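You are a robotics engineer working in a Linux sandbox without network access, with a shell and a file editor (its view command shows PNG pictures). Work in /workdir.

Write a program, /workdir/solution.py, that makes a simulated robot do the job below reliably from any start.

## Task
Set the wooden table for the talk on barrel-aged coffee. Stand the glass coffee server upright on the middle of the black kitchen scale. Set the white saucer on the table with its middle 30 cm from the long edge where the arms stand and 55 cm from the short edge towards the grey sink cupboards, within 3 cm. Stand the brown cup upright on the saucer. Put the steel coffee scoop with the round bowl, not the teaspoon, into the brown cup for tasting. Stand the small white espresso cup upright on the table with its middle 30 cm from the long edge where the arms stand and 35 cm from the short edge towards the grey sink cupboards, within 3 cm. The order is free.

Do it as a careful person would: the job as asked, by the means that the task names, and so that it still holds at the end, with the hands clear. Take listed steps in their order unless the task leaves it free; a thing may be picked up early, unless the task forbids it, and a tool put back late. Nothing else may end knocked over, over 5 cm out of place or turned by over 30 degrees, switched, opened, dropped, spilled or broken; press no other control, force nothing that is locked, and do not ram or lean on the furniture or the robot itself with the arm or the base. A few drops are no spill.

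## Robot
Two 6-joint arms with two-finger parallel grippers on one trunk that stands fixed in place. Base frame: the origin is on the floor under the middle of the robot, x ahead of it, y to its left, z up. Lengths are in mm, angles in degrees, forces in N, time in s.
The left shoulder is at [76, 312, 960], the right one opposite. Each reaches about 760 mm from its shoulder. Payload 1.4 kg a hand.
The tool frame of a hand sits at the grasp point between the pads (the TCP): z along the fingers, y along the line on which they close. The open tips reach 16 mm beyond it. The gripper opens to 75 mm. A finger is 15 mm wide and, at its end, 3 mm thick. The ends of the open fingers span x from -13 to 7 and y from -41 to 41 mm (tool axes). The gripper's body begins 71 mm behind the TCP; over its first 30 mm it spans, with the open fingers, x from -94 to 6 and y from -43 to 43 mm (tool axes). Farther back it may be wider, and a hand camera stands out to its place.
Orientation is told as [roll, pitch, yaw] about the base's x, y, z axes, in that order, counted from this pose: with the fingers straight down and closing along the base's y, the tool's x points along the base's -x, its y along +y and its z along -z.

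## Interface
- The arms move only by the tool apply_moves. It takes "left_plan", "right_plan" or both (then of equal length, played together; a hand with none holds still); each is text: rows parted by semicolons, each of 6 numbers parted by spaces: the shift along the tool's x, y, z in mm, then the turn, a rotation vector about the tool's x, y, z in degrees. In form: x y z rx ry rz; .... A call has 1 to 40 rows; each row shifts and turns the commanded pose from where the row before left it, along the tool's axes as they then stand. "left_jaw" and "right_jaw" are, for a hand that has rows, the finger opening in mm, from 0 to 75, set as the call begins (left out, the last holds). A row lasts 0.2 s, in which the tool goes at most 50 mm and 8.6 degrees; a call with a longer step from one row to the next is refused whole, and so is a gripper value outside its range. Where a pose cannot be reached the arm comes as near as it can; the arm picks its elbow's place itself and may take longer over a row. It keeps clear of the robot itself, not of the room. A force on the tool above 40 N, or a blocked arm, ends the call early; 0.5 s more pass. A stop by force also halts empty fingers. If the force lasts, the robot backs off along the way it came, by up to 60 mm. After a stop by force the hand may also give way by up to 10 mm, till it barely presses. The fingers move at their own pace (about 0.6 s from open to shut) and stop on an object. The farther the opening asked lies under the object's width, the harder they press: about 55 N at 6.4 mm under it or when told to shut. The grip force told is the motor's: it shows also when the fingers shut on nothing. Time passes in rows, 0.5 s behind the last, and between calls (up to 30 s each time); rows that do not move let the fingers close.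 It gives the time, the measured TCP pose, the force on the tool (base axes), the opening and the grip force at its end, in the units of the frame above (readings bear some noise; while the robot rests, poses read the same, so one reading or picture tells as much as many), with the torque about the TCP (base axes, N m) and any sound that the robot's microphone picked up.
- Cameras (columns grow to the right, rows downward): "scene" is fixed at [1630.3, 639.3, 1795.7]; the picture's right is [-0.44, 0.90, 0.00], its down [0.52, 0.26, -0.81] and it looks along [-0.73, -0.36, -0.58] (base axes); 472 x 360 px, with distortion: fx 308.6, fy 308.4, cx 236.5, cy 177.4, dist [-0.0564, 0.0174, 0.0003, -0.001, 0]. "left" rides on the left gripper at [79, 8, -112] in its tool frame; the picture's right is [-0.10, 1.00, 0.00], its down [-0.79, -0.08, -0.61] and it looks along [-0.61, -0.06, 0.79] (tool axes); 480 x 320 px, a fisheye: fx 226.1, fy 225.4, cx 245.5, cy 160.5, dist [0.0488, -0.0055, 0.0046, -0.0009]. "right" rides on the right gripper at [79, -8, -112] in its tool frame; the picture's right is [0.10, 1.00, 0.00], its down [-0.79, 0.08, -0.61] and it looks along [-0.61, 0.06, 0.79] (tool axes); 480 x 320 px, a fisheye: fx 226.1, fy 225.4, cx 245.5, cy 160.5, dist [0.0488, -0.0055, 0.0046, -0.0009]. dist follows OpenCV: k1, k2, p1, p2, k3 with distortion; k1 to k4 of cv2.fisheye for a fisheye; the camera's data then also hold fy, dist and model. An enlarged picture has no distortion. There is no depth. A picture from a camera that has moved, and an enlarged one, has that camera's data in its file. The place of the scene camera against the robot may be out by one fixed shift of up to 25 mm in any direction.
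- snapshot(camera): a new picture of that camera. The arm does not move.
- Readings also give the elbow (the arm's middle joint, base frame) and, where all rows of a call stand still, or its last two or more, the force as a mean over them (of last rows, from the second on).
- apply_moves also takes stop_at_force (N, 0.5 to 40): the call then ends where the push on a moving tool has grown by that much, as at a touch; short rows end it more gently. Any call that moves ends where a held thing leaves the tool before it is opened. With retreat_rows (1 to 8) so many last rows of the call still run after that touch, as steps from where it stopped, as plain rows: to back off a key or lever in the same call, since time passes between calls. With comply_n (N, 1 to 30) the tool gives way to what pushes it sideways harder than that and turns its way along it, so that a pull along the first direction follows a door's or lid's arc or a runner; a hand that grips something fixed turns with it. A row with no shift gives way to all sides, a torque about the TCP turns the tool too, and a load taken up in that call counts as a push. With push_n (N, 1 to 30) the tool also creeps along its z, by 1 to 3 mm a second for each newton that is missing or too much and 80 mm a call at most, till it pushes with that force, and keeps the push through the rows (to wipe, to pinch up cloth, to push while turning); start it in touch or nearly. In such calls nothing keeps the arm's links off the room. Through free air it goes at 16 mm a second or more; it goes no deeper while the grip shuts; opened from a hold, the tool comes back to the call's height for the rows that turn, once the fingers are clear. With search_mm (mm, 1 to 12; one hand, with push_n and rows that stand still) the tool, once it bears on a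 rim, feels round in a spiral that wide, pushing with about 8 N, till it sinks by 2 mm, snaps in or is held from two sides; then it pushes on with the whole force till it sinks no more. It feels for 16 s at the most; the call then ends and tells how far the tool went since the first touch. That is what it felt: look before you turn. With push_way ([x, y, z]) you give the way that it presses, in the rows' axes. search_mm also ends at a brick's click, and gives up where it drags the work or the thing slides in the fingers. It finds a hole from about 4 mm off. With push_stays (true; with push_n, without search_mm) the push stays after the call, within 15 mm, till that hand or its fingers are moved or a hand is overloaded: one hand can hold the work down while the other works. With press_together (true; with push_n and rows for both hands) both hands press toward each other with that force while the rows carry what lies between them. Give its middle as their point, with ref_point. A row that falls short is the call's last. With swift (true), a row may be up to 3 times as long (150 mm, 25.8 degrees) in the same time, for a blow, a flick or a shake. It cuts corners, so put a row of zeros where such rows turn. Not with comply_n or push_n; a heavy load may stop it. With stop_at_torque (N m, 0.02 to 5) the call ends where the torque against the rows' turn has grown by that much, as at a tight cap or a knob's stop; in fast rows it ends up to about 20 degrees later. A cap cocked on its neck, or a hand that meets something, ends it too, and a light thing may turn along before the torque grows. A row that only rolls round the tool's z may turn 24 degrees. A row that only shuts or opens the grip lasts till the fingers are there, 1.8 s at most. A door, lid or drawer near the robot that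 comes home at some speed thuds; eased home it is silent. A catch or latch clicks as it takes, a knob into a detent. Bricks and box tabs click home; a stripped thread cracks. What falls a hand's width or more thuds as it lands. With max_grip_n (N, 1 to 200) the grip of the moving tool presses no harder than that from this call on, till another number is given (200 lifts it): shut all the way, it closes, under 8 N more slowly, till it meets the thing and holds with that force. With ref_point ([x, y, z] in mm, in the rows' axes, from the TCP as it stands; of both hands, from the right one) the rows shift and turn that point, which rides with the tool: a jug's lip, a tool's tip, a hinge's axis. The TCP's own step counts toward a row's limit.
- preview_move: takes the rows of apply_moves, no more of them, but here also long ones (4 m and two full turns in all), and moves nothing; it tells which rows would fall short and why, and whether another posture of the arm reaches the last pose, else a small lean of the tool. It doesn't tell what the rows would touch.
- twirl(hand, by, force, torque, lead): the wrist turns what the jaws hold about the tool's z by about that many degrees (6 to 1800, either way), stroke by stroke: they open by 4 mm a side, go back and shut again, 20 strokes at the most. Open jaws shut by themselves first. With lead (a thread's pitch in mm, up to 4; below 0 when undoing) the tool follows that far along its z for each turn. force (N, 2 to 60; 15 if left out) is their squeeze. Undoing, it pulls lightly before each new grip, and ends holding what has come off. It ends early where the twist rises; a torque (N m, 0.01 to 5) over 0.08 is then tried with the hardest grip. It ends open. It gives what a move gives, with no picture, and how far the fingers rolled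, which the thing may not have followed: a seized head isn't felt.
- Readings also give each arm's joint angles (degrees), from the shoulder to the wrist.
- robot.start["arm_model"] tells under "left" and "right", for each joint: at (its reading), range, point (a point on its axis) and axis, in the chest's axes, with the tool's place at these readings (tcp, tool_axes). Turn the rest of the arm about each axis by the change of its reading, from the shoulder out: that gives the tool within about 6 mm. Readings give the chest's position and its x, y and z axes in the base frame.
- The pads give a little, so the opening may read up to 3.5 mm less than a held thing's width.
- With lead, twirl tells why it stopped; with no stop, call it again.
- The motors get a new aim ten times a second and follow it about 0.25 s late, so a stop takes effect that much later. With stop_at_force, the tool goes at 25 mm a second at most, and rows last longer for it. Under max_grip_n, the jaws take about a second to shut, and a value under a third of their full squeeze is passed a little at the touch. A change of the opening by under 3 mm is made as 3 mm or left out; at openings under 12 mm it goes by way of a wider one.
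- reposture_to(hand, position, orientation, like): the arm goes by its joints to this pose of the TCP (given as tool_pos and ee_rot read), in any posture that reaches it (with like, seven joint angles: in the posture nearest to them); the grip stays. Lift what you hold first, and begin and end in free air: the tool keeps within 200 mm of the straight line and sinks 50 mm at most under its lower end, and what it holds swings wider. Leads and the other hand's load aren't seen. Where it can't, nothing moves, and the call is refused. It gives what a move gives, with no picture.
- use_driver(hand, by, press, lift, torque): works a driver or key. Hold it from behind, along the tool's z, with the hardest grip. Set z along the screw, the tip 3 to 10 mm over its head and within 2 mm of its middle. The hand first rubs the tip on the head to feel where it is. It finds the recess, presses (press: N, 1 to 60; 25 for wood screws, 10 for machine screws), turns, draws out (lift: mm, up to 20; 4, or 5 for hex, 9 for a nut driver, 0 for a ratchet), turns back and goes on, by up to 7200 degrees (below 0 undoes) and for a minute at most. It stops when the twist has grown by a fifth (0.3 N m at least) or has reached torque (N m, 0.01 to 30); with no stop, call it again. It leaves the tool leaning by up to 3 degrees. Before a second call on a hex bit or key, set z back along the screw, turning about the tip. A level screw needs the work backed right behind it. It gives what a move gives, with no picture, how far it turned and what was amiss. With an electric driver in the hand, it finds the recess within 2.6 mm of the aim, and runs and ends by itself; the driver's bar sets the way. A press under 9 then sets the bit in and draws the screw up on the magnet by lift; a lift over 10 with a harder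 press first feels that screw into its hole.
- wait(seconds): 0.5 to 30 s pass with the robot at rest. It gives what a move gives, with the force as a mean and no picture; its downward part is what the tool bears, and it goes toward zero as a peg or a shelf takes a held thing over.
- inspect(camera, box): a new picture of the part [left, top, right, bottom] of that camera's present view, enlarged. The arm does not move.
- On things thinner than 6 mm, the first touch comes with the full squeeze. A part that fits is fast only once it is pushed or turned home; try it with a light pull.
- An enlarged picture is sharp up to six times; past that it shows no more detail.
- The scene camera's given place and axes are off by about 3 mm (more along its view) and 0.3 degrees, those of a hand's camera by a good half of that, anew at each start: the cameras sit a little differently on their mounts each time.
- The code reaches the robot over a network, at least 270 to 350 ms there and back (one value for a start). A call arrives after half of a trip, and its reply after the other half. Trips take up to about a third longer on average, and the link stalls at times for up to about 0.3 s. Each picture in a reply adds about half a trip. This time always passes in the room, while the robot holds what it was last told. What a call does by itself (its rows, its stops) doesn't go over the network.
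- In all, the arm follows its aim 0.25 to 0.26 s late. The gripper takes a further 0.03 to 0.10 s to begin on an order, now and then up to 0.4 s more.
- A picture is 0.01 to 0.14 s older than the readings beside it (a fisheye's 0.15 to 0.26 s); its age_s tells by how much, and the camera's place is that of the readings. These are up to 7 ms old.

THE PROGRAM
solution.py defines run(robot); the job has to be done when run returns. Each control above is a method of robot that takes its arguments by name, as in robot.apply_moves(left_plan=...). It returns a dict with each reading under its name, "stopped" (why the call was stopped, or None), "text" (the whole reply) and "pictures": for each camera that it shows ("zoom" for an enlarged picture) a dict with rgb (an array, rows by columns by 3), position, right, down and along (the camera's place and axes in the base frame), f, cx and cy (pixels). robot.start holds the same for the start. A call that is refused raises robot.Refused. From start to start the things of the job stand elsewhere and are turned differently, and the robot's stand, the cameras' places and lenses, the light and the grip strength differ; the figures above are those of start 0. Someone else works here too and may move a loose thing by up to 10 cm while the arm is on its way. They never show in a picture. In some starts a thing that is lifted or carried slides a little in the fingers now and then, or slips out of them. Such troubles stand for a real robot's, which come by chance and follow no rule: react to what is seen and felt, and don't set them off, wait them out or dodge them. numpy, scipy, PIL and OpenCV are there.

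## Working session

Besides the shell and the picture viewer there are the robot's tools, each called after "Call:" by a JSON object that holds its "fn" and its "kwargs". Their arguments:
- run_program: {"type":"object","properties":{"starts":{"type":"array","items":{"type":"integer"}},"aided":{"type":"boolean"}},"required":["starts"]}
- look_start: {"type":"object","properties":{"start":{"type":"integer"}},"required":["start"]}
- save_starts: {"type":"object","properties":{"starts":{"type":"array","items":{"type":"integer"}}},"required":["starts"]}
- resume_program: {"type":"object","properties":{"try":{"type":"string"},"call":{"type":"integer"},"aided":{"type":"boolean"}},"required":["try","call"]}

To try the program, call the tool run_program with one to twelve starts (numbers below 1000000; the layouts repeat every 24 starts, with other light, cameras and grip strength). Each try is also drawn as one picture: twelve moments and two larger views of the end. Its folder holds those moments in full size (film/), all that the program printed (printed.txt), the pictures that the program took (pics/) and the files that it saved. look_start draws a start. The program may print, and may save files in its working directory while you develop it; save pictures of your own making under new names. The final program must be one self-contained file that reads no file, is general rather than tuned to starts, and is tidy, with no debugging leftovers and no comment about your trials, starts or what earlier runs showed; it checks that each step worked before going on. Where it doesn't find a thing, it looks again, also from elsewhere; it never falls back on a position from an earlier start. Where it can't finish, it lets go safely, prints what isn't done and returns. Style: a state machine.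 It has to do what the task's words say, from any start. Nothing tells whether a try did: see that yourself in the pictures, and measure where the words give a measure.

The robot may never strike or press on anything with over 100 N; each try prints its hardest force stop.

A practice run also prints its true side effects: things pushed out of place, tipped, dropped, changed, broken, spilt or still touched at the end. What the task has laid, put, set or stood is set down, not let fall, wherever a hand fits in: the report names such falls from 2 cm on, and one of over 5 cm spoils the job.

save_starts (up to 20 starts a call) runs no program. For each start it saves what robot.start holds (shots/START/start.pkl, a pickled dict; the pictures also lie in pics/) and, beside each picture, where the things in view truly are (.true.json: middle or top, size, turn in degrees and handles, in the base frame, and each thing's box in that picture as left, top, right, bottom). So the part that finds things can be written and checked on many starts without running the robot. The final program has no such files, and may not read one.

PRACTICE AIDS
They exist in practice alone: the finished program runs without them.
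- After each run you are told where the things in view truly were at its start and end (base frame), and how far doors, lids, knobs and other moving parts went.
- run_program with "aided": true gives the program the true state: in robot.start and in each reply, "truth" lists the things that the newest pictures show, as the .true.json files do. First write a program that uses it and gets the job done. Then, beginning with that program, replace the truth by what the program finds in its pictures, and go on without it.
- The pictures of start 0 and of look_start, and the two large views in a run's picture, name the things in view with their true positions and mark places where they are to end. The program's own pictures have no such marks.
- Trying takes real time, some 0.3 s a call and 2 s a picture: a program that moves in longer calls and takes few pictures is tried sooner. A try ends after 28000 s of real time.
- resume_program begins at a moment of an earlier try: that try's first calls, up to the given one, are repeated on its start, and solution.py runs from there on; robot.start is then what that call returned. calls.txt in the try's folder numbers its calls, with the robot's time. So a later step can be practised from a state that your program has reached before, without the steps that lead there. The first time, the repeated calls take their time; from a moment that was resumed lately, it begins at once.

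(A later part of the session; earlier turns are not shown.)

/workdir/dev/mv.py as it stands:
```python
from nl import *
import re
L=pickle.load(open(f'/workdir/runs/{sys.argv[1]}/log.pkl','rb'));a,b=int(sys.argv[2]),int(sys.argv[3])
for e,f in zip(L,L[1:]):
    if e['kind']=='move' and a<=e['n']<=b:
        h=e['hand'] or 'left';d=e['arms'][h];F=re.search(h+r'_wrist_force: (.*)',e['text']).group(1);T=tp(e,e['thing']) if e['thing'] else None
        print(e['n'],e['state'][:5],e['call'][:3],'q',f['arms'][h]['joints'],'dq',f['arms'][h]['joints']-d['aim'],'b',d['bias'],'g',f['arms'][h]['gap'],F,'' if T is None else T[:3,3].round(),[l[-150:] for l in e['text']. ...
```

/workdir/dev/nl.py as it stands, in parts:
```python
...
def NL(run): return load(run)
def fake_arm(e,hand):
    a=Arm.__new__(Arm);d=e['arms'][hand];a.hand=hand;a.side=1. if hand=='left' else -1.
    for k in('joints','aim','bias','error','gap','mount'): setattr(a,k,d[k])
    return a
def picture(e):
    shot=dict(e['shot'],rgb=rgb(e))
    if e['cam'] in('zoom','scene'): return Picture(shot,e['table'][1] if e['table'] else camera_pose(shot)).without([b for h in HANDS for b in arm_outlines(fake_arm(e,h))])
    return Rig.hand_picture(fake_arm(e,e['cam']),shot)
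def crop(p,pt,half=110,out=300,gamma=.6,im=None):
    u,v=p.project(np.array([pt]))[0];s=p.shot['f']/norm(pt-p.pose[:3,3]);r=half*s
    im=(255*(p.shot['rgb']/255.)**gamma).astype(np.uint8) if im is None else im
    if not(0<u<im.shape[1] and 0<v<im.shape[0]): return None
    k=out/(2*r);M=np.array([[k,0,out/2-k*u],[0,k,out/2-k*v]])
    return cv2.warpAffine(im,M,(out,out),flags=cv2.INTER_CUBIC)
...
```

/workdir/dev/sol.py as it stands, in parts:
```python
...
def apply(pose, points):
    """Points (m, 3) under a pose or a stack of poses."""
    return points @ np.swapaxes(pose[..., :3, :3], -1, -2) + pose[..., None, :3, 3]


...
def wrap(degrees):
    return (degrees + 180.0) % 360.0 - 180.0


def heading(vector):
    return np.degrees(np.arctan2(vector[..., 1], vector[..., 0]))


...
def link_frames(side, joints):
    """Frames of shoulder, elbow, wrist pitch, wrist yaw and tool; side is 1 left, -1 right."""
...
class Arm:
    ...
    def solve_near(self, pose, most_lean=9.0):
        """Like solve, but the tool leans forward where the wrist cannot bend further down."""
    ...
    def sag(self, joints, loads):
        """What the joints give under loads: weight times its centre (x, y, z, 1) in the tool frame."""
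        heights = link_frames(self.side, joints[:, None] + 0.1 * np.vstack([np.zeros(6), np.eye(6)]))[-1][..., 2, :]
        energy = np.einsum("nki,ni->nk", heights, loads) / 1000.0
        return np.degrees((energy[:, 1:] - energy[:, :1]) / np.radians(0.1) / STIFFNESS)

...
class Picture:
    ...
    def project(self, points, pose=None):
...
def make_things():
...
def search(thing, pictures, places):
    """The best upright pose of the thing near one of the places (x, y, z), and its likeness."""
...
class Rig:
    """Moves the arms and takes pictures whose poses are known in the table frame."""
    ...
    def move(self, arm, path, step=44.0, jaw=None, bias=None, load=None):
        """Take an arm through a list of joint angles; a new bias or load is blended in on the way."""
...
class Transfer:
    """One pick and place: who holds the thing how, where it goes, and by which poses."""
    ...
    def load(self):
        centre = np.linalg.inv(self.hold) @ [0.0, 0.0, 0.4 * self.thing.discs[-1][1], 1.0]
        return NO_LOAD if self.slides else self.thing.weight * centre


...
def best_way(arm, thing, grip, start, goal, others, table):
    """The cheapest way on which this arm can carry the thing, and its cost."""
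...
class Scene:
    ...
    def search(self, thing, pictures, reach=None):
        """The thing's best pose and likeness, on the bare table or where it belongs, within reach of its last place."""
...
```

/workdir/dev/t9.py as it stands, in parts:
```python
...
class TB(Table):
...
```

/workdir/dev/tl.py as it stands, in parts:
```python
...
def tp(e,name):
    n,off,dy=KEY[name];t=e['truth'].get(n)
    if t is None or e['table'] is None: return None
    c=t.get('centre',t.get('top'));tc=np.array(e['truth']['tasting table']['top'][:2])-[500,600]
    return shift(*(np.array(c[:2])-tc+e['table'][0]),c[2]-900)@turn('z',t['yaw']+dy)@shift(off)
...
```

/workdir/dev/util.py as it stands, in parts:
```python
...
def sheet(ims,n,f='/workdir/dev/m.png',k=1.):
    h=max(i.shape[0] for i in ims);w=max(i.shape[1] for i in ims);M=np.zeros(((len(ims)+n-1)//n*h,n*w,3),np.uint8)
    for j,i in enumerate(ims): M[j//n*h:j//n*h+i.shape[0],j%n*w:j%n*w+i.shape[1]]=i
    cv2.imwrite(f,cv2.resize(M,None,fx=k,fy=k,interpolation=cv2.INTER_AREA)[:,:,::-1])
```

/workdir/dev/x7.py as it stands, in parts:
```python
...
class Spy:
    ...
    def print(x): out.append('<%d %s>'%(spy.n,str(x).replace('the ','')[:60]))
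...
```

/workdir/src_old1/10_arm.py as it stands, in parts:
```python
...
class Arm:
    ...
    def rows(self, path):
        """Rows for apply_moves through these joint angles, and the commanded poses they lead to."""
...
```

```bash
cd /workdir/dev; python3 tl.py 013_start28 | cut -c1-260 | head -60
```

```text
6 0 unfold None   sau(666,81,10|8)None bro(422,-44,29|-23)None esp(514,-276,22|161)None ser(426,109,60|176)None sco(427,237,12|117)None sca(625,282,18|0)None 
12 18 look_around None   sau(663,76,10|8)None bro(419,-49,29|-23)None esp(512,-281,22|161)None ser(423,104,60|176)None sco(424,231,12|117)None sca(622,277,18|0)None 
36 104 approach espresso cup right  sau(663,76,10|8)e[2 1 0 z0] bro(419,-49,29|-23)e[2 -0 -1 z-0] esp(512,-281,22|161)e[2 -1 -1 z0] ser(423,104,60|176)e[2 -1 -3 z-0] sco(424,231,12|117)e[-0 1 -2 z0] sca(622,277,18|0)e[2 -2 -1 z-0] 
56 123 lift espresso cup right  esp(515,-280,40|167)e[8 2 8 z-2] 
57 124 lift espresso cup right  esp(514,-279,46|167)e[7 3 8 z-2] 
58 125 lift espresso cup right  esp(514,-279,49|167)e[7 3 8 z-2] 
59 0 lift espresso cup right  esp(514,-279,49|167)e[5 0 5 z25] 
65 131 carry espresso cup right  esp(651,-266,63|171)e[142 14 9 z25] 
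66 132 carry espresso cup right  esp(651,-268,56|171)e[142 12 9 z25] 
67 133 carry espresso cup right  esp(650,-268,49|171)e[141 12 9 z25] 
68 0 carry espresso cup right  esp(650,-268,49|171)e[5 1 6 z24] 
74 139 set_down espresso cup right  esp(651,-268,24|171)e[6 1 6 z24] 
76 0 set_down espresso cup right  esp(653,-267,22|171)e[7 1 6 z0] 
88 163 approach server left  esp(653,-269,22|171)e[3 -1 -2 z-0] sco(424,231,12|117)e[-2 -3 -1 z0] 
106 179 lift server left  ser(426,103,61|177)e[-0 3 4 z4] 
107 181 lift server left  ser(424,111,68|-179)e[-2 11 8 z4] 
108 182 lift server left  ser(420,111,79|-178)e[-6 11 9 z4] 
109 0 lift server left  ser(420,111,79|-178)e[0 5 5 z25] 
115 188 carry server left  bro(411,-57,29|-10)e[-6 -8 12 z-0] ser(445,58,59|-144)e[25 -48 39 z25] stopped in row 7 (left hand): the held t
117 191 let_go server left  ser(445,58,59|-144)e[-87 -105 41 z0] 
128 212 look_around None   bro(411,-57,29|-10)e[1 -2 3 z-0] ser(445,58,59|-144)None 
152 281 approach saucer left  sco(424,231,12|117)e[0 1 -1 z0] 
159 286 approach saucer left  ser(442,58,59|-141)None 
160 287 approach saucer left  ser(439,56,59|-138)None 
163 291 let_go saucer left  ser(428,57,58|-127)None 
164 293 back_off saucer left  ser(433,62,59|-126)None 
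172 310 look_around None   bro(411,-58,29|-11)e[1 -1 0 z0] ser(433,62,59|-126)e[-6 -12 -39 z0] sco(424,231,12|117)e[-2 -3 -1 z0] 
196 381 approach saucer left  ser(433,62,59|-126)None sco(424,231,12|117)e[-0 1 -1 z0] 
207 391 let_go saucer left  ser(421,58,58|-126)None 
216 410 look_around None   sco(424,231,12|117)e[-2 -3 -1 z0] 
240 477 approach saucer left  sco(424,231,12|117)e[-0 1 -1 z0] 
253 490 let_go saucer left  ser(402,56,58|-116)None 
262 509 look_around None   sco(424,231,12|117)e[-2 -3 -1 z0] 
286 578 approach saucer left  sco(424,231,12|117)e[1 1 -1 z0] 
298 591 let_go saucer left  ser(370,59,56|-114)None 
307 608 look_around None   sco(424,231,12|117)e[-2 -3 -1 z0] 
331 675 approach saucer left  sco(424,231,12|117)e[0 1 -1 z0] 
347 689 grasp saucer left  sau(667,74,13|9)e[6 -1 0 z0] 
349 691 lift saucer left  sau(667,74,14|9)e[4 -4 0 z3] 
350 692 lift saucer left  sau(663,72,14|9)e[0 -6 0 z3] 
351 693 lift saucer left  sau(663,71,27|9)e[0 -7 0 z3] 
353 0 lift saucer left  sau(663,71,28|9)e[3 -3 0 z22] 
359 700 carry saucer left  sau(647,-67,49|-13)e[-13 -141 0 z22] 
360 701 carry saucer left  sau(647,-70,31|-13)e[-13 -144 0 z22] 
361 0 carry saucer left  sau(647,-70,31|-13)e[1 -2 0 z24] 
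367 707 set_down saucer left  sau(652,-73,15|-13)e[6 -5 0 z24] 
370 0 set_down saucer left  sau(651,-73,13|-13)e[5 -5 0 z0] 
373 714 set_down saucer left  sau(648,-73,13|-14)e[2 -5 0 z0] 
379 721 set_down saucer left  sau(644,-69,13|-14)e[-2 -1 0 z0] 
381 724 set_down saucer left  sau(646,-64,13|-14)e[0 4 0 z0] 
385 728 let_go saucer left  sau(646,-63,10|-15)e[0 5 0 z0] 
396 750 look_around None   sau(646,-63,10|-15)e[3 1 0 z0] sco(424,231,12|117)e[-2 -3 -1 z0] 
420 816 approach brown cup right  sco(424,231,12|117)e[0 1 -1 z0] 
437 831 lift brown cup right  bro(416,-58,29|-13)e[7 -3 -2 z2] 
438 833 lift brown cup right  bro(416,-61,72|-14)e[7 -5 -3 z2] ser(248,19,-234|-78)None 
439 834 lift brown cup right  bro(413,-61,82|-13)e[4 -6 -2 z2] ser(340,-214,-840|-146)None 
441 0 lift brown cup right  bro(413,-60,83|-13)e[4 -3 -3 z60] 
447 842 carry brown cup right  bro(643,-63,100|-10)e[235 -6 0 z60] 
448 843 carry brown cup right  bro(648,-64,97|-10)e[240 -7 0 z60] 
449 844 carry brown cup right  bro(647,-65,82|-10)e[239 -8 0 z60] 
```

View /workdir/runs/013_start28/film.png

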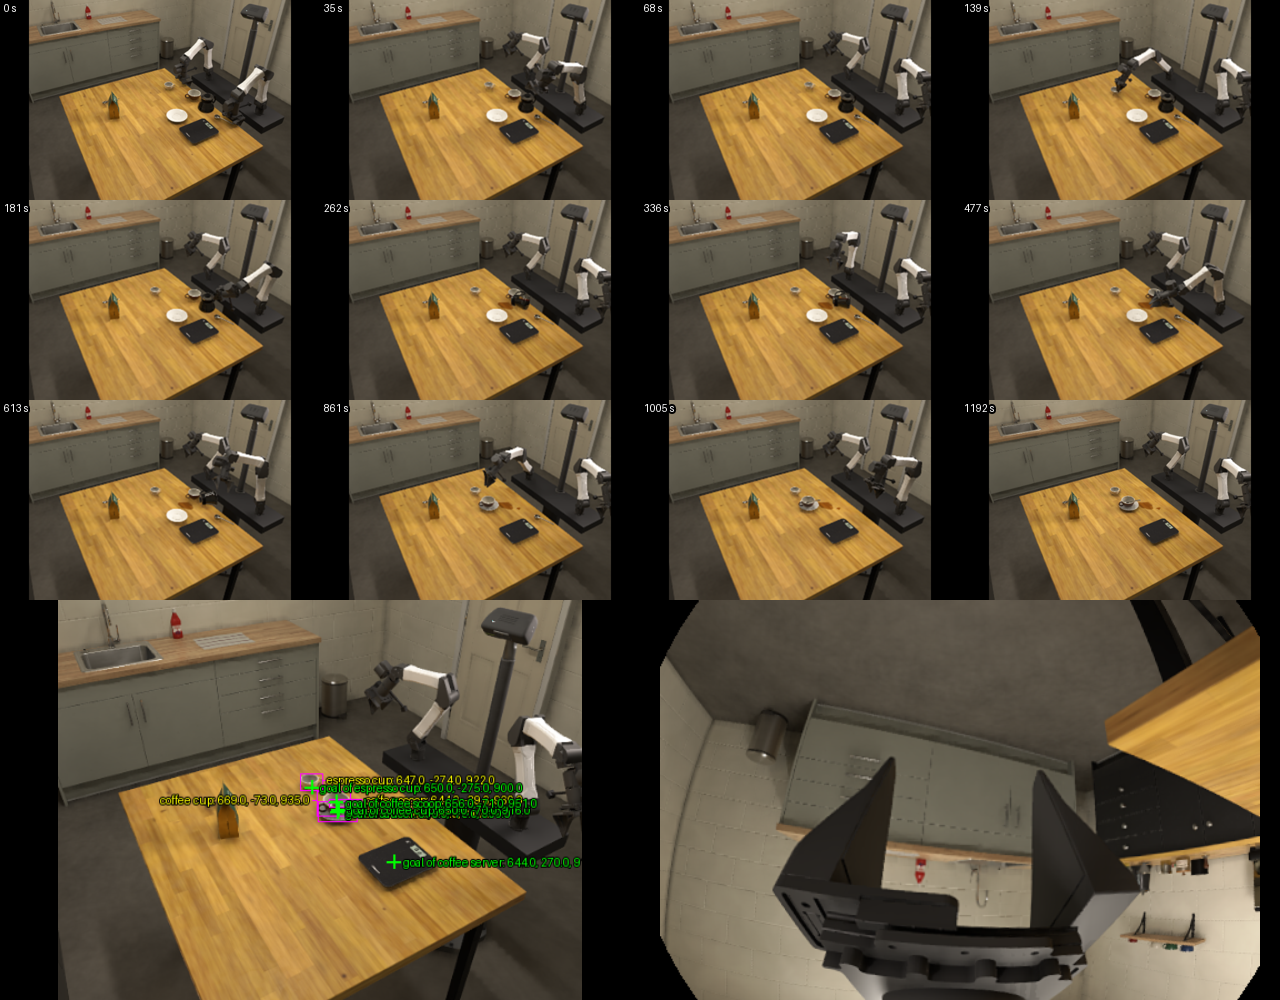

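```bash
cd /workdir/dev; python3 mv.py 013_start28 88 118 | cut -c1-330; cat show.py util.py
```

```text
88 appro app q [ -4.  -24.   45.1  19.9 -61.2  37.6] dq [-0.2 -1.   0.4 -0.2  0.4 -0.4] b [0. 0. 0. 0. 0. 0.] g 26.2 [-0.8, 0.6, 1.6] [423. 104.  60.] []
95 appro app q [ -4.  -16.6  45.3  19.2 -61.2  37.4] dq [-0.2 -0.6  0.6 -0.9  0.4 -0.6] b [0. 0. 0. 0. 0. 0.] g 26.2 [-0.6, 1.7, 1.9] [423. 104.  60.] []
98 grasp app q [ -3.3 -12.4  41.8  25.7 -63.8  45.3] dq [-0.3 -0.5  0.7 -0.6  0.5 -0.4] b [0. 0. 0. 0. 0. 0.] g 26.2 [-2.9, -3.1, -1.8] [423. 104.  60.] []
99 grasp app q [ -3.2 -12.4  41.7  26.  -63.8  45.5] dq [-0.2 -0.5  0.6 -0.3  0.5 -0.2] b [ 0.2  0.4 -0.5  0.5 -0.4  0.3] g 26.2 [-2.4, -2.4, 0.0] [423. 104.  60.] []
100 grasp app q [-11.9  -9.6  45.4   7.3 -59.1  31.8] dq [ 0.4 -0.8 -0.2  0.9 -0.7  0.5] b [ 0.2  0.4 -0.5  0.5 -0.4  0.3] g 26.2 [-3.9, 0.2, -1.4] [423. 104.  60.] []
101 grasp app q [-12.   -8.7  45.5   6.7 -59.1  31.7] dq [ 0.3  0.1 -0.1  0.3 -0.7  0.4] b [-0.1  1.  -0.4 -0.2  0.2 -0.1] g 26.2 [-0.9, 0.9, 2.7] [423. 104.  60.] []
104 grasp app q [-12.2  -9.   45.3   5.9 -58.7  32.5] dq [ 0.1 -0.2 -0.3 -0.5 -0.3  1.2] b [-0.1  1.  -0.4 -0.2  0.2 -0.1] g 11.3 [-3.9, 0.5, 0.8] [425. 104.  61.] []
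105 grasp app q [-12.2  -9.   45.3   5.9 -58.7  32.5] dq [ 0.1 -0.2 -0.3 -0.5 -0.3  1.2] b [-0.1  1.  -0.4 -0.2  0.2 -0.1] g 11.3 [-3.7, 0.1, 1.2] [425. 104.  61.] []
106 lift app q [-12.4  -9.   45.4   4.7 -58.8  32.4] dq [-0.1 -0.2 -0.2 -1.7 -0.4  1.1] b [-0.1  1.  -0.4 -0.2  0.2 -0.1] g 11.3 [-4.6, 1.2, -4.4] [426. 103.  61.] []
107 lift app q [-13.1 -11.7  44.2   7.3 -55.3  26.6] dq [ 0.   1.9  0.6 -1.3 -0.2  0.7] b [-0.1  1.  -0.4 -0.2  0.2 -0.1] g 11.3 [0.8, 1.3, -8.9] [424. 111.  68.] []
108 lift app q [-13.2 -13.7  43.6   8.9 -55.1  25.5] dq [-0.1 -0.1 -0.   0.3 -0.  -0.4] b [-0.1 -0.5 -0.8  0.8  0.3 -0.6] g 11.3 [-1.8, -1.2, -9.6] [420. 111.  79.] []
115 carry app q [  1.5   2.5  11.6  31.7 -67.7  46.9] dq [-11.9 -41.4  50.4 -37.4   0.4 -19.3] b [-0.1 -0.5 -0.8  0.8  0.3 -0.6] g 0.0 [0.7, -0.5, 0.7] [445.  58.  59.] ['stopped in row 7 (left hand): the held thing left the tool; the commanded pose is now the measured one']
116 carry rep q [  1.5   2.5  11.6  31.7 -67.7  46.9] dq [0. 0. 0. 0. 0. 0.] b [0. 0. 0. 0. 0. 0.] g 0.0 [-1.5, 0.2, -0.4] [445.  58.  59.] []
117 let_g app q [  1.5   2.5  11.6  31.7 -67.7  46.9] dq [0. 0. 0. 0. 0. 0.] b [0. 0. 0. 0. 0. 0.] g 25.9 [0.3, -0.7, 0.6] [445.  58.  59.] []
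118 let_g app q [  1.5   2.5  11.6  31.7 -67.7  46.9] dq [0. 0. 0. 0. 0. 0.] b [0. 0. 0. 0. 0. 0.] g 25.9 [1.1, -0.4, -0.3] [445.  58.  59.] []
from util import *
def load(run):
    L=pickle.load(open(f'/workdir/runs/{run}/log.pkl','rb'))
    fs=[(f,json.load(open(f[:-4]+'.json'))) for f in sorted(glob.glob(f'/workdir/runs/{run}/pics/*.png')) if '/000_' not in f]
    for e in L:
        if e['kind']=='pic':
            for k,(f,j) in enumerate(fs):
                if e['cam'] in f.split('/')[-1] and int(f.split('/')[-1].split('_')[0])>=e['n']-1 and np.allclose(j['position'],e['shot']['position'],atol=.2) and np.allclose(j['along'],e['shot']['along'],atol=2e-3) and abs(j.get('cx',0)-e['shot']['cx'])<.6:
                    e['file']=f;fs=fs[k+1:];break
    return L
def rgb(e): return cv2.imread(e['file'])[:,:,::-1].copy()
def shot_of(f):
    j=json.load(open(f[:-4]+'.json'));j['rgb']=cv2.imread(f)[:,:,::-1].copy();return j
def rebuild(run):
    """Rig with table and map from a run's folder, and its log."""
    L=load(run);fs=sorted(glob.glob(f'/workdir/runs/{run}/pics/*.png'));s=int(run.split('start')[1])
    fs=[f for f in fs if '/000_' not in f];over=shot_of(fs[0]);tiles=[]
    for f in fs[1:]:
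        if 'zoom' not in f:break
        tiles.append(shot_of(f))
    st=[e for e in L if e['kind']=='start'];st=st[0]['start'] if st else pickle.load(open(f'/workdir/shots/{s}/start.pkl','rb'))
    rig=Rig(Fake(dict(start=st,over=over,tiles=tiles,hands=[])));rig.scan=lambda *a:[Picture(t,rig.table.camera) for t in tiles]
    rig.tiles=rig.find_table()
    for e in L:
        if e['kind']=='pic': e['shot']=dict(e['shot'],rgb=rgb(e))
    return rig,L
if __name__=='__main__':
    L=load(sys.argv[1]);ims=[]
    for e in L:
        if e['kind']=='pic' and any(k in e['tag']+' '+e['cam'] for k in sys.argv[3:]):
            im=(255*(rgb(e)/255.)**.75).astype(np.uint8);cv2.putText(im,f"{e['n']} {e['tag']} {e.get('located','')}",(3,14),0,.5,(0,255,0),1);ims.append(im)
    sheet(ims,int(sys.argv[2]))
import sys;sys.path.insert(0,'/workdir/dev')
from sol import *
import pickle,json,glob,time
np.set_printoptions(precision=1,suppress=True,linewidth=170)
def truth(s):
    th={}
    for c in ['scene','left','right']:
        for t in json.load(open(f'/workdir/shots/{s%24}/pics/000_{c}.true.json'))['things']: th.setdefault(t['name'],t)
    o={}
    def P(n,off,dy):
        t=th[n];c=t.get('centre',t.get('top'));return shift(c[0],c[1])@turn('z',t['yaw']+dy)@shift(off)
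    o['saucer']=P('saucer',0,0);o['brown cup']=P('coffee cup',-13,180);o['espresso cup']=P('espresso cup',-10,180)
    o['server']=P('coffee server',-11.2,180);o['scoop']=P('coffee scoop',-53.5,0);o['scale']=P('kitchen scale pan',-18,90)
    return o,np.array(th['tasting table']['top'][:2])-[500,600]
class Fake:
    def __init__(s,d): s.d=d;s.start=d['start'];s.tiles=list(d['tiles']);s.hands=list(d['hands'])
    def snapshot(s,camera): return {'pictures':{camera:s.d['over'] if camera=='scene' else s.hands.pop(0)[1]}}
def replay(f):
    d=pickle.load(open(f,'rb'));rig=Rig(Fake(d))
    def scan(): return [Picture(t,rig.table.camera) for t in d['tiles']]
    rig.scan=scan;tiles=rig.find_table();hands=[rig.look(rig.arms[k%2]) for k in range(4)]
    return rig,tiles,hands
def draw(p,things,gamma=.8):
    im=(255*(p.shot['rgb']/255.)**gamma).astype(np.uint8).copy()
    for t,T in things:
        pts=[ring(r,z,AROUND) for r,z in t.discs[-1:]]+([t.handle[0]] if t.handle else [])+([oblong(110,85,18,0)] if t.faces else [])
        for u,v in p.project(apply(T,np.vstack(pts))):
            if abs(u)<2000 and abs(v)<2000: cv2.circle(im,(int(round(u)),int(round(v))),1,(0,255,0),-1)
    c,_=cv2.findContours((p.visible<.5).astype(np.uint8),cv2.RETR_LIST,cv2.CHAIN_APPROX_NONE);cv2.drawContours(im,c,-1,(255,0,255),1)
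    return im
def sheet(ims,n,f='/workdir/dev/m.png',k=1.):
    h=max(i.shape[0] for i in ims);w=max(i.shape[1] for i in ims);M=np.zeros(((len(ims)+n-1)//n*h,n*w,3),np.uint8)
    for j,i in enumerate(ims): M[j//n*h:j//n*h+i.shape[0],j%n*w:j%n*w+i.shape[1]]=i
    cv2.imwrite(f,cv2.resize(M,None,fx=k,fy=k,interpolation=cv2.INTER_AREA)[:,:,::-1])
```

```bash
cd /workdir/dev; cat > t30.py <<'E'
from nl import *
run=sys.argv[1];a,b=int(sys.argv[2]),int(sys.argv[3]);name=sys.argv[4]
L=NL(run);ims=[]
for e in L:
    if e['kind']=='pic' and a<=e['n']<=b:
        p=picture(e);T=tp(e,name)
        if e['cam']!='zoom':
            im=(255*(p.shot['rgb']/255.)**.55).astype(np.uint8);im=cv2.resize(im[:,80:400],(400,400),interpolation=cv2.INTER_CUBIC)
        else:
            u,v=p.project(T[None,:3,3])[0];H,W=p.visible.shape
            if not(30<u<W-30 and 30<v<H-30): continue
            im=crop(p,T[:3,3],130,400,.5)
        cv2.putText(im,f"{e['n']} {e['state']}",(3,14),0,.5,(0,255,0),1);ims.append(im)
sheet(ims,3)
E
python3 t30.py 013_start28 96 114 server
```

```text
(no output)
```

View /workdir/dev/m.png

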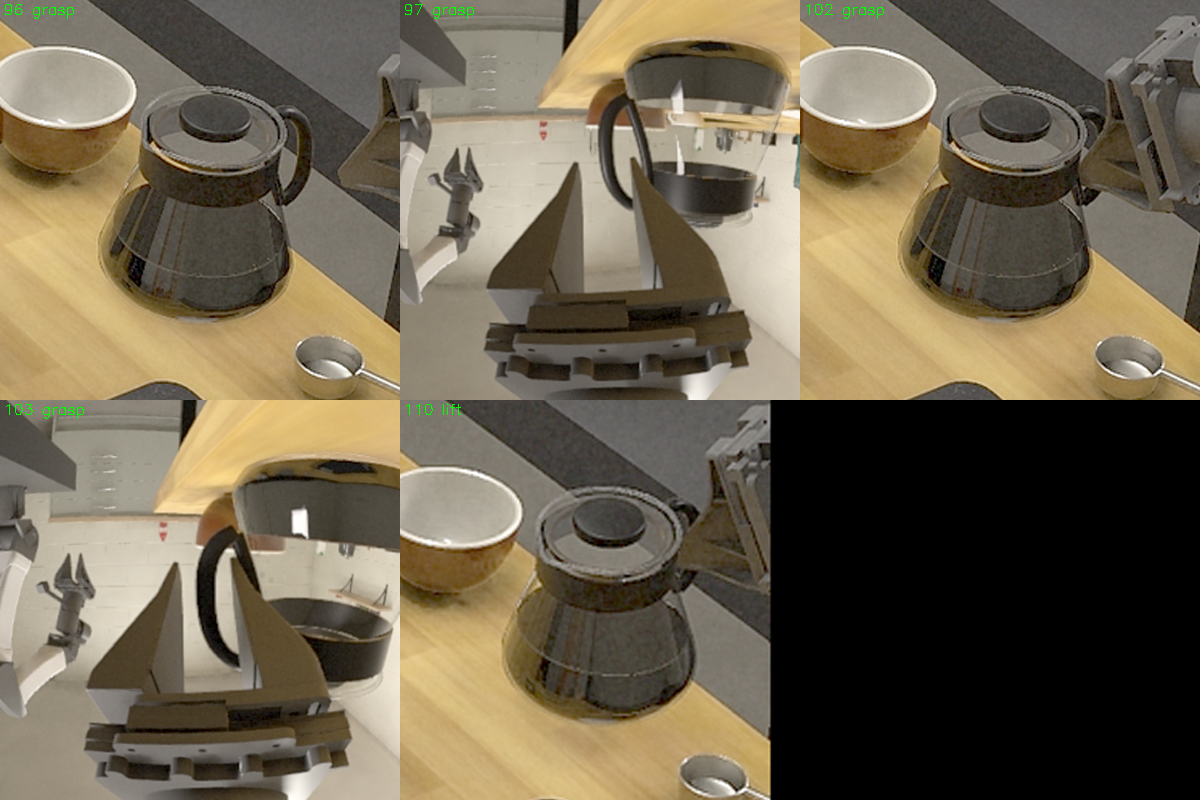

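```bash
cd /workdir/dev; cat > t31.py <<'E'
from nl import *
# in-hand offsets through each transfer
MID=dict(saucer=10,server=60,scoop=12,scale=18);MID['brown cup']=29;MID['espresso cup']=22
for run in sys.argv[1:]:
    L=pickle.load(open(f'/workdir/runs/{run}/log.pkl','rb'));line='';cur=None;print('==',run)
    for e,f in zip(L,L[1:]):
        if e['kind']=='move' and e['state'] in('grasp','lift','carry') and e['thing']:
            nxt=f['state']!=e['state'] or f['kind']=='pic'
            a=f['arms'][e['hand']]
            if not nxt or a['gap']>20: continue
            T=tp(e,e['thing']);P=a['tool']@np.linalg.inv(e['plan']['hold'])
            d=T[:3,3]-apply(P,np.array([[0,0,MID[e['thing']]]]))[0]
            if e['state']=='grasp': 
                if line: print(line)
                line=f"{e['n']} {e['thing'][:3]}{e['plan']['grip']}"
            line+=f" {e['state'][0]}[{d[0]:.0f} {d[1]:.0f} {d[2]:.0f}|{wrap(heading(T[:2,0])-heading(P[:2,0])) if e['thing']!='saucer' else 0:.0f} g{a['gap']:.1f} z{P[2,3]:.0f}]"+('!' if e.get('stopped') else '')
    print(line)
E
python3 t31.py 013_start{26,27,28,29,30,31,32,33,34,35,36,37} | grep -v "^[0-9]* ser" | cut -c1-200; python3 - <<'E'
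import pickle
L=pickle.load(open('/workdir/runs/013_start28/log.pkl','rb'))
for e in L:
    if e['n'] in(108,115): print(e['truth']['coffee server'])
    if e['n']==108: print(e['text'])
E
```

```text
== 013_start26
65 esp15 g[7 -1 2|-0 g4.9 z-1] l[5 -0 0|-0 g4.9 z22] c[5 -1 1|-0 g4.9 z26]
232 sau90 g[8 4 -1|0 g2.2 z4] l[7 2 -5|0 g2.0 z23] c[7 0 -3|0 g2.0 z28]
303 bro135 g[1 5 2|0 g5.6 z-2] l[1 5 -0|0 g5.6 z60] c[0 3 2|-0 g5.6 z69]
== 013_start27
60 esp21 g[4 -3 2|-3 g5.0 z-1] l[4 -0 0|-2 g5.0 z24] c[5 -4 -1|-3 g5.0 z26]
252 sau87 g[5 -8 0|0 g1.6 z3] l[5 -6 -6|0 g1.5 z23] c[4 -7 -5|0 g1.6 z24]
322 bro143 g[3 -1 -0|1 g6.4 z1] l[1 -2 -4|-0 g6.2 z61] c[-1 -6 -2|0 g6.2 z68]
== 013_start28
54 esp195 g[7 1 3|6 g5.4 z-2] l[5 0 2|5 g5.4 z25] c[5 1 3|6 g5.4 z24]
348 sau89 g[4 -4 -0|0 g2.2 z3] l[3 -3 -4|0 g2.2 z22] c[1 -2 -3|0 g2.2 z24]
436 bro178 g[5 -3 -2|-2 g5.7 z2] l[4 -3 -6|-3 g5.4 z60] c[3 -2 -5|-3 g5.4 z71]
513 sco1 g[1 -1 2|0 g7.0 z-2] l[1 -1 1|0 g7.0 z25] c[5 -3 28|-1 g7.0 z108]
== 013_start29
43 esp135 g[4 -1 2|-1 g5.0 z-1] l[3 -3 1|-1 g5.0 z25] c[3 -1 1|-2 g5.0 z25]
== 013_start30
58 esp171 g[1 3 8|-6 g5.8 z-8] l[0 1 7|-7 g5.8 z25] c[1 1 8|-6 g5.8 z26]
== 013_start31
68 esp107 g[0 -2 -1|2 g6.2 z2] l[2 -0 -2|3 g6.2 z28] c[1 -4 -3|2 g6.1 z27]
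== 013_start32
64 esp45 g[7 -1 -0|-4 g5.0 z1] l[7 -0 -1|-3 g5.0 z24] c[7 -4 0|-4 g5.0 z25]
== 013_start33
56 esp69 g[4 -5 -2|-2 g4.8 z4] l[4 -3 -2|-2 g4.8 z24] c[4 -3 -2|-2 g4.8 z25]
== 013_start34
66 esp81 g[3 -3 -0|4 g5.0 z1] l[3 -3 -2|3 g5.0 z24] c[1 -4 -3|3 g5.0 z25]
== 013_start35
71 esp111 g[6 -3 -1|-2 g4.8 z2] l[6 -3 -2|-1 g4.8 z25] c[4 1 2|-1 g4.8 z23]
145 sau9 g[7 1 1|0 g1.7 z1] l[5 1 -4|0 g1.4 z25] c[10 7 -3|0 g1.4 z25]
281 bro93 g[1 -1 2|-0 g4.8 z-1] l[2 -3 2|0 g4.8 z60] c[-1 -1 -1|-0 g4.8 z69]
488 sco5 g[-1 -2 0|-0 g6.7 z-0] l[-1 -1 -1|-1 g6.7 z22] c[-1 -1 1|-0 g6.7 z25]
559 sco3 g[-2 -3 1|-1 g6.7 z-1] l[-1 -3 1|-0 g6.7 z22] c[-4 -5 27|-1 g6.7 z105]
== 013_start36
61 esp28 g[2 2 1|3 g5.9 z-1] l[1 1 0|3 g5.9 z26] c[3 0 -3|3 g5.9 z22]
682 bro8 g[2 -1 -2|-2 g5.1 z3] l[3 -4 -3|-2 g5.1 z31] c[1 -1 -0|-2 g5.1 z25]
742 sau16 g[1 3 -8|0 g2.2 z11] l[0 2 -12|0 g2.2 z22] c[-2 8 -8|0 g2.2 z24]
809 bro149 g[0 2 -3|1 g6.2 z4] l[0 1 -7|1 g6.2 z61] c[-2 2 -4|1 g6.2 z69]
866 sco9 g[0 -1 1|-1 g7.0 z-1] l[0 -0 1|0 g7.0 z23] c[-1 -7 22|-1 g7.0 z105]
== 013_start37
51 esp28 g[4 2 3|4 g5.3 z-3] l[3 -0 1|3 g5.3 z24] c[4 -2 2|3 g5.3 z26]
147 sau4 g[10 -0 -1|0 g2.2 z4] l[9 4 -6|0 g2.2 z26] c[10 -2 -1|0 g2.2 z26]
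200 bro112 g[5 -1 -2|4 g5.8 z2] l[5 2 -4|4 g5.8 z59] c[2 1 -2|4 g5.8 z69]
247 sco2 g[8 -8 1|-0 g7.2 z-1] l[7 -5 1|1 g7.2 z27] c[5 -9 24|0 g7.2 z102]
{'name': 'coffee server', 'centre': [413.0, 104.0, 979.0], 'size': [147.0, 124.0, 119.0], 'yaw': 2.0, 'tilt': 5, 'foot_top_z': [912.0, 1046.0], 'handles': [[348.0, 102.0, 995.0]]}
clock: 182.2
left_tool_pos: [341.8, 104.8, 999.5]
left_ee_rot: [-19.9, -67.6, -53.3]
left_wrist_force: [-1.8, -1.2, -9.6]
left_wrist_torque: [-0.03, 0.43, 0.03]
left_finger_gap: 11.3
left_grip_force: 49.8
left_joint angles: [13.2, -13.7, 0.0, 133.6, 8.9, 34.9, -25.5]
left_elbow: [19.0, 309.9, 1217.0]
right_tool_pos: [126.8, -543.5, 1035.3]
right_ee_rot: [-0.1, -39.5, -74.6]
right_wrist_force: [0.4, -1.0, 2.9]
right_wrist_torque: [0.03, 0.04, 0.05]
right_finger_gap: 34.3
right_grip_force: 0.1
right_joint angles: [-74.6, -29.9, 0.0, 120.0, 50.4, 90.1, 0.0]
right_elbow: [29.9, -193.0, 1188.9]
left joints allow a turn about the tool's z of: [90.0, -150.0]
chest position: [0.2, -0.1, 960.1]
chest axes: [[1.0, 0.0, -0.0001], [0.0, 1.0, 0.0], [0.0001, 0.0, 1.0]]
{'name': 'coffee server', 'centre': [440.0, 45.0, 959.0], 'size': [147.0, 124.0, 119.0], 'yaw': 36.0, 'tilt': 101, 'foot_top_z': [857.0, 1060.0], 'handles': [[400.0, 3.0, 992.0]]}
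```

```bash
cd /workdir/dev; cat > t32.py <<'E'
from nl import *
import re
for run in sys.argv[1:]:
    L=pickle.load(open(f'/workdir/runs/{run}/log.pkl','rb'));line='';print('==',run);cnt=0
    for e,f in zip(L,L[1:]):
        if e['kind']=='move' and e['state'] in('grasp','lift','carry') and e['thing']=='server':
            nxt=f['state']!=e['state'] or f['kind']=='pic' or e.get('stopped')
            a=f['arms'][e['hand']]
            if not nxt or a['gap']>20: continue
            T=tp(e,'server');P=a['tool']@np.linalg.inv(e['plan']['hold']);t=e['truth']['coffee server']
            d=T[:3,3]-apply(P,np.array([[0,0,60]]))[0]
            if e['state']=='grasp': 
                if line: print(line)
                cnt+=1;line='';k=0
                if cnt>int(N): break
                line=f"{e['n']} g{e['plan']['grip']} F"+re.search(e['hand']+r'_grip_force: (.*)',e['text']).group(1)
            k+=1
            if k<5: line+=f" {e['state'][0]}[{d[0]:.0f} {d[1]:.0f} {d[2]:.0f}|{wrap(heading(T[:2,0])-heading(P[:2,0])):.0f} t{t.get('tilt')} g{a['gap']:.1f} z{P[2,3]:.0f}]"+('!' if e.get('stopped') else '')
    print(line)
E
sed -i 's/^import re/import re;N=2/' t32.py; python3 t32.py 013_start{26,27,28,29,30,31,32,33,34,35,36,37} | cut -c1-200
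```

```text
== 013_start26
135 g7 F58.3 g[3 1 1|-2 t1 g11.2 z-1] l[-1 9 -6|3 t4 g10.6 z59] c[-1 9 -9|5 t8 g10.4 z77]
370 g17 F58.0 g[3 -1 2|-0 t1 g11.3 z17] l[3 -3 0|-1 t5 g11.2 z22] c[2 -2 -5|-1 t3 g11.3 z59]

== 013_start27
128 g6 F51.9 g[-1 0 4|-1 t0 g9.3 z-4] c[1 -2 4|-1 t0 g9.2 z-4]
192 g17 F52.2 g[3 -2 3|1 t1 g11.7 z-3] l[2 -4 0|0 t3 g11.6 z60] c[2 -4 4|1 t6 g11.6 z2]! c[3 -6 3|-1 t6 g11.6 z2]!

== 013_start28
105 g17 F49.7 g[1 4 -3|4 t2 g11.3 z4] l[-0 5 -6|5 t5 g11.3 z25] c[-75 -107 -124|41 t101 g0.0 z124]! c[-75 -107 -124|41 t101 g0.0 z124]
== 013_start29
85 g7 F60.0 g[-5 7 -6|-10 t3 g11.6 z8] l[-4 8 -8|-10 t6 g11.6 z62] c[-11 -6 -6|-11 t7 g11.6 z12]
137 g9 F60.0 g[-1 1 3|3 t1 g11.8 z-3] l[0 0 2|3 t1 g11.6 z-2] c[2 2 1|6 t4 g11.4 z3]

== 013_start30
121 g9 F52.6 g[-1 3 -0|-1 t0 g11.5 z0] l[-0 3 -1|-1 t0 g11.2 z1] c[5 4 -5|4 t6 g10.9 z10]
170 g11 F53.0 g[1 2 -1|-2 t0 g11.5 z1] l[2 3 -3|-1 t0 g11.5 z3] c[7 1 -4|4 t5 g11.2 z9]

== 013_start31
139 g15 F53.4 g[3 4 -2|-0 t1 g11.4 z2] l[2 -1 -7|-5 t2 g11.0 z8] c[9 -29 -23|-25 t15 g9.9 z35]
220 g16 F53.3 g[4 4 -2|1 t1 g11.5 z2] l[3 -1 -6|-2 t2 g11.0 z7] c[10 -24 -15|-21 t11 g10.4 z24]

== 013_start32
138 g15 F57.0 g[6 2 3|-2 t1 g11.0 z-3] l[6 2 3|-2 t1 g11.0 z-3] c[6 1 3|-2 t4 g11.0 z0]
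190 g17 F56.9 g[8 -2 9|-7 t3 g11.4 z-7] l[8 -1 7|-6 t3 g11.5 z-6] c[7 -4 7|-7 t5 g11.4 z-3]

== 013_start33
120 g6 F55.5 g[0 -5 2|-0 t0 g9.3 z-2] c[0 1 1|2 t1 g9.3 z0] c[-0 1 1|2 t1 g9.3 z0]
207 g17 F55.1 g[4 -4 2|-1 t0 g11.2 z-2] l[6 -7 -4|-3 t2 g11.0 z25] c[5 -6 -2|-2 t7 g11.2 z25]! c[5 -6 -5|-3 t3 g11.0 z24]

== 013_start34
139 g9 F50.9 g[-0 1 -2|-1 t0 g11.4 z2] l[6 3 -7|4 t12 g10.9 z17] c[8 3 -5|4 t7 g10.9 z11]
194 g11 F51.0 g[3 1 -1|-1 t0 g11.5 z1] l[3 2 -1|-1 t0 g11.5 z1] c[7 3 -3|2 t5 g11.2 z7]

== 013_start35
224 g9 F54.5 g[-1 -1 1|-1 t1 g11.3 z-1] l[1 -1 1|0 t11 g11.0 z12] c[3 -1 -0|2 t3 g11.0 z25]
356 g11 F53.9 g[-3 -3 -5|-8 t2 g10.8 z7] l[-3 -4 -5|-9 t11 g10.8 z14] c[-2 -4 -5|-8 t4 g10.8 z25]

== 013_start36
123 g5 F51.5 g[-3 1 2|1 t0 g9.2 z-2] c[-2 4 1|1 t0 g9.2 z-1]
185 g19 F51.7 g[-2 -2 -3|4 t0 g11.4 z3] l[-1 -1 -5|4 t1 g11.4 z58] c[-3 0 -4|4 t1 g11.4 z24]

== 013_start37
99 g17 F55.0 g[4 -1 2|1 t0 g11.3 z-2] l[2 -0 -2|1 t2 g11.3 z58] c[0 -4 -4|1 t2 g11.3 z78]
```

```bash
cd /workdir; grep -n "^11[3-6]" runs/013_start28/calls.txt | cut -c1-1500; head -3 runs/013_start28/calls.txt | cut -c1-300; python3 - <<'E'
import pickle
L=pickle.load(open('/workdir/runs/013_start28/log.pkl','rb'))
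for e in L:
    if e['n']==115: print(e['text'][:900])
E
```

```text
113:113 184.4 s inspect
114:114 184.9 s inspect
115:115 188.5 s apply_moves
116:116 189.5 s reposture_to
1 1.7 s apply_moves
2 5.5 s apply_moves
3 7.4 s apply_moves
clock: 188.5
left_tool_pos: [442.1, 168.3, 1081.5]
left_ee_rot: [11.5, -73.9, -84.5]
left_wrist_force: [0.7, -0.5, 0.7]
left_wrist_torque: [0.01, 0.0, 0.02]
left_finger_gap: 0.0
left_grip_force: 37.0
left_joint angles: [-1.5, 2.5, 0.0, 101.6, 31.7, 22.3, -46.9]
left_elbow: [91.1, 301.1, 1224.1]
right_tool_pos: [127.0, -543.4, 1035.1]
right_ee_rot: [-0.1, -39.4, -74.5]
right_wrist_force: [0.8, 0.1, -0.6]
right_wrist_torque: [0.01, 0.03, 0.01]
right_finger_gap: 34.3
right_grip_force: 0.0
right_joint angles: [-74.5, -29.9, 0.0, 120.0, 50.4, 90.1, 0.0]
right_elbow: [29.9, -193.0, 1188.9]
left joints allow a turn about the tool's z of: [70.0, -170.0]
chest position: [0.1, -0.1, 960.1]
chest axes: [[1.0, 0.0, 0.0], [0.0, 1.0, 0.0], [0.0, 0.0, 1.0]]
stopped in row 7 (left hand): the held thing left the tool; the commanded pose is now the measured one
```

```bash
cd /workdir/dev; cat t9.py | head -20; cat > t33.py <<'E'
from nl import *
L=pickle.load(open('/workdir/runs/013_start28/log.pkl','rb'))
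e=[e for e in L if e['n']==114][0];e0=[e for e in L if e['n']==88][0]
things=make_things()
for t in things: t.pose=e0['poses'][t.name]
server=things[3];arm=fake_arm(e,'left')
way,c=best_way(arm,server,17,server.pose,e['plan']['goal'],[t for t in things if t is not server],TB(e['table'][0]))
print(way[:,:3,3].round().T, heading(way[:,:2,0]).round())
T=Transfer(server,arm,17,e['plan']['goal'],way,0)
arm.load=T.load;arm.command=link_frames(1.,arm.aim+arm.bias+arm.sag(arm.aim[None],arm.load[None])[0])[-1]
class R:
    Refused=KeyError
    def apply_moves(s,**k): print(k);open('rows.txt','w').write(k['left_plan']);sys.exit()
rig=Rig.__new__(Rig);rig.robot=R();J=arm.solve_near(way@T.hold);print(J[::2]);print(arm.sag(J,np.tile(T.load,(len(J),1)))[::2]);rig.move(arm,J,step=20.,load=T.load)
E
python3 t33.py
```

```text
from util import *
class TB(Table):
    def __init__(s,c): s.corner=c
class R:pass
def setup(s):
    r=R();r.start=pickle.load(open(f'/workdir/shots/{s}/start.pkl','rb'));arms=[Arm(r,h) for h in HANDS]
    tr,c=truth(s);things=make_things()
    for t in things:t.pose=tr[t.name]
    return arms,TB(c),things
def upright(p,z,step=15.):
    g=shift(p[0],p[1],z)@turn('z',np.arange(0,360,step));return g,np.zeros(len(g))
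def in_cup(cup):
    az,roll=grid(np.arange(0,360,15.),[-75.,-50.,-25.,0.,25.,50.,75.])
    pitch=26.-14.*np.cos(np.radians(roll))+6
    g=shift(*cup.pose[:3,3])@turn('z',az)@shift(-10,0,33)@turn('y',-pitch)@turn('x',roll)@turn('y',-9.4)@shift(z=-12)
    return g,(roll/75)**2
if __name__=='__main__':
  for s in map(int,sys.argv[1:]) if len(sys.argv)>1 else range(24):
    arms,tb,things=setup(s);scale,saucer,cup,server,esp,scoop=things;done=set();out=[];t0=time.time()
    for it in range(11):
[[422. 435. 449. 462. 476. 489. 503. 516. 530. 543. 557. 570. 584. 597. 611. 624. 638.]
 [106. 117. 128. 139. 150. 160. 171. 182. 193. 204. 214. 225. 236. 247. 258. 268. 279.]
 [ 25.  36.  47.  57.  62.  64.  66.  68.  70.  72.  73.  73.  73.  70.  61.  52.  43.]] [177. 177. 177. 177. 178. 178. 178. 178. 178. 179. 179. 179. 179. 179. 180. 180. 180.]
[[-13.1 -13.6  43.6   8.6 -55.1  25.9]
 [ -7.7  -9.   33.8  18.9 -58.7  31.9]
 [ -3.1  -3.3  24.2  27.9 -61.6  37.9]
 [  0.8   3.2  15.9  34.8 -63.7  43.7]
 [  4.1  10.    6.6  42.1 -65.2  49.2]
 [  7.   17.3  -3.9  49.7 -66.3  54.2]
 [  9.4  25.3 -15.4  57.3 -67.2  58.7]
 [ 11.6  34.  -26.3  63.2 -67.7  62.7]
 [ 13.4  43.9 -38.8  69.1 -68.1  66.2]]
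[[ 0.  -1.4 -1.8 -7.1 -2.5  2.4]
 [ 0.  -1.4 -1.7 -6.6 -3.1  2.4]
 [ 0.  -1.5 -1.7 -6.1 -3.6  2.4]
 [ 0.  -1.5 -1.6 -5.7 -4.1  2.4]
 [ 0.  -1.6 -1.6 -5.2 -4.5  2.4]
 [ 0.  -1.7 -1.5 -4.8 -4.8  2.4]
 [ 0.  -1.8 -1.5 -4.5 -5.1  2.4]
 [ 0.  -1.9 -1.5 -4.2 -5.3  2.4]
 [ 0.  -2.  -1.4 -3.9 -5.4  2.4]]
{'left_plan': '-2.85 6.42 -3.79 -0.03 0.16 0.00;-5.71 12.65 -7.90 -0.07 0.23 -0.02;-6.97 15.98 -9.71 -0.10 0.24 -0.07;-5.47 16.58 -9.42 -0.12 0.18 -0.11;-0.75 17.99 -8.44 -0.17 0.13 -0.16;1.26 18.33 -7.80 -0.21 0.07 -0.17;1.02 18.37 -7.75 -0.24 0.02 -0.19;0.81 18.40 -7.69 -0.28 -0.00 -0.20;0.61 18.47 -7.51 -0.31 -0.02 -0.19;1.49 18.59 -7.12 -0.33 -0.03 -0.20;2.29 18.63 -6.78 -0.35 -0.03 -0.18;4.24 18.48 -6.01 -0.36 -0.03 -0.18;8.82 17.32 -4.06 -0.35 -0.02 -0.15;10.45 16.70 -3.21 -0.33 -0.02 -0.14;8.50 13.29 -2.40 -0.26 -0.01 -0.11;4.54 6.46 -1.19 -0.14 -0.01 -0.05'}
```

```bash
cd /workdir; cat > solution.py <<E
ROWS="$(cat dev/rows.txt)".split(';')
def run(robot):
    for k,row in enumerate(ROWS):
        r=robot.apply_moves(left_plan=row)
        t=[t for t in r['truth'] if t['name']=='coffee server']
        print(k,r['clock'],r['left_finger_gap'],r['left_grip_force'],[round(v) for v in r['left_tool_pos']],t and (t[0]['centre'],t[0].get('tilt'),t[0]['yaw']),(r['stopped'] or '')[:50])
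        if r['stopped']: break
E
```

```text
(no output)
```

Call:
{"fn": "resume_program", "kwargs": {"try": "013_start28", "call": 114, "aided": true}}

```text
start 28: the program ran to its end; ended at 202 s after 16 calls; force stops 0; side effects: server tipped; server is still touched; picture: runs/014_start28/film.png
truly, at the start (base frame, mm): coffee server middle [416.0, 98.0, 960.0], turned -4.0 degrees; kitchen scale pan top [644.0, 270.0, 918.0], turned -90.0 degrees; saucer middle [667.0, 69.0, 910.0], turned 8.0 degrees; tasting table top [850.0, -25.0, 900.0], turned -90.0 degrees; coffee cup middle [435.0, -61.0, 929.0], turned 157.0 degrees; espresso cup middle [506.0, -285.0, 922.0], turned -19.0 degrees; coffee scoop middle [404.0, 272.0, 912.0], turned 117.0 degrees; server lid middle [427.0, 97.0, 1017.0], turned -4.0 degrees; kitchen scale middle [626.0, 270.0, 909.0], turned -90.0 degrees
truly, at the end (base frame, mm): coffee server middle [592.0, 214.0, 1005.0], turned -55.0 degrees; kitchen scale pan top [644.0, 270.0, 918.0], turned -90.0 degrees; saucer middle [667.0, 69.0, 910.0], turned 8.0 degrees; tasting table top [850.0, -25.0, 900.0], turned -90.0 degrees; coffee cup middle [435.0, -61.0, 929.0], turned 157.0 degrees; espresso cup middle [647.0, -274.0, 922.0], turned -9.0 degrees; coffee scoop middle [404.0, 272.0, 912.0], turned 117.0 degrees; server lid middle [611.0, 169.0, 1038.0], turned -55.0 degrees; kitchen scale middle [626.0, 270.0, 909.0], turned -90.0 degrees
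0 186.1 11.3 49.8 [347, 109, 1007] ([418.0, 107.0, 987.0], 5, 2.0) 
1 187.2 11.3 49.9 [358, 119, 1014] ([429.0, 117.0, 996.0], 4, 2.0) 
2 188.2 17.8 9.8 [376, 130, 1032] ([439.0, 128.0, 993.0], 22, 3.0) 
3 189.3 10.3 49.7 [392, 140, 1042] ([444.0, 113.0, 986.0], 45, -26.0) 
4 190.3 10.0 49.8 [406, 152, 1047] ([452.0, 121.0, 987.0], 47, -33.0) 
5 191.3 10.0 49.9 [421, 164, 1050] ([462.0, 131.0, 987.0], 48, -37.0) 
6 192.3 10.0 49.9 [437, 178, 1052] ([474.0, 143.0, 987.0], 49, -42.0) 
7 193.4 10.0 50.0 [453, 191, 1053] ([489.0, 156.0, 988.0], 50, -44.0) 
8 194.5 10.0 49.5 [469, 198, 1060] ([502.0, 160.0, 993.0], 51, -47.0) 
9 195.6 10.0 50.1 [486, 208, 1064] ([518.0, 169.0, 999.0], 50, -49.0) 
10 196.7 10.0 50.4 [501, 220, 1069] ([534.0, 179.0, 1004.0], 49, -49.0) 
11 197.7 10.0 49.9 [516, 231, 1070] ([545.0, 186.0, 1005.0], 48, -55.0) 
12 198.7 10.0 49.3 [533, 244, 1068] ([565.0, 200.0, 1005.0], 47, -53.0) 
13 199.7 10.0 50.2 [546, 252, 1068] ([578.0, 207.0, 1005.0], 46, -53.0) 
14 200.8 10.0 50.2 [556, 259, 1065] ([588.0, 211.0, 1005.0], 45, -54.0) 
15 201.9 10.0 50.2 [560, 262, 1065] ([592.0, 214.0, 1005.0], 44, -55.0)
```

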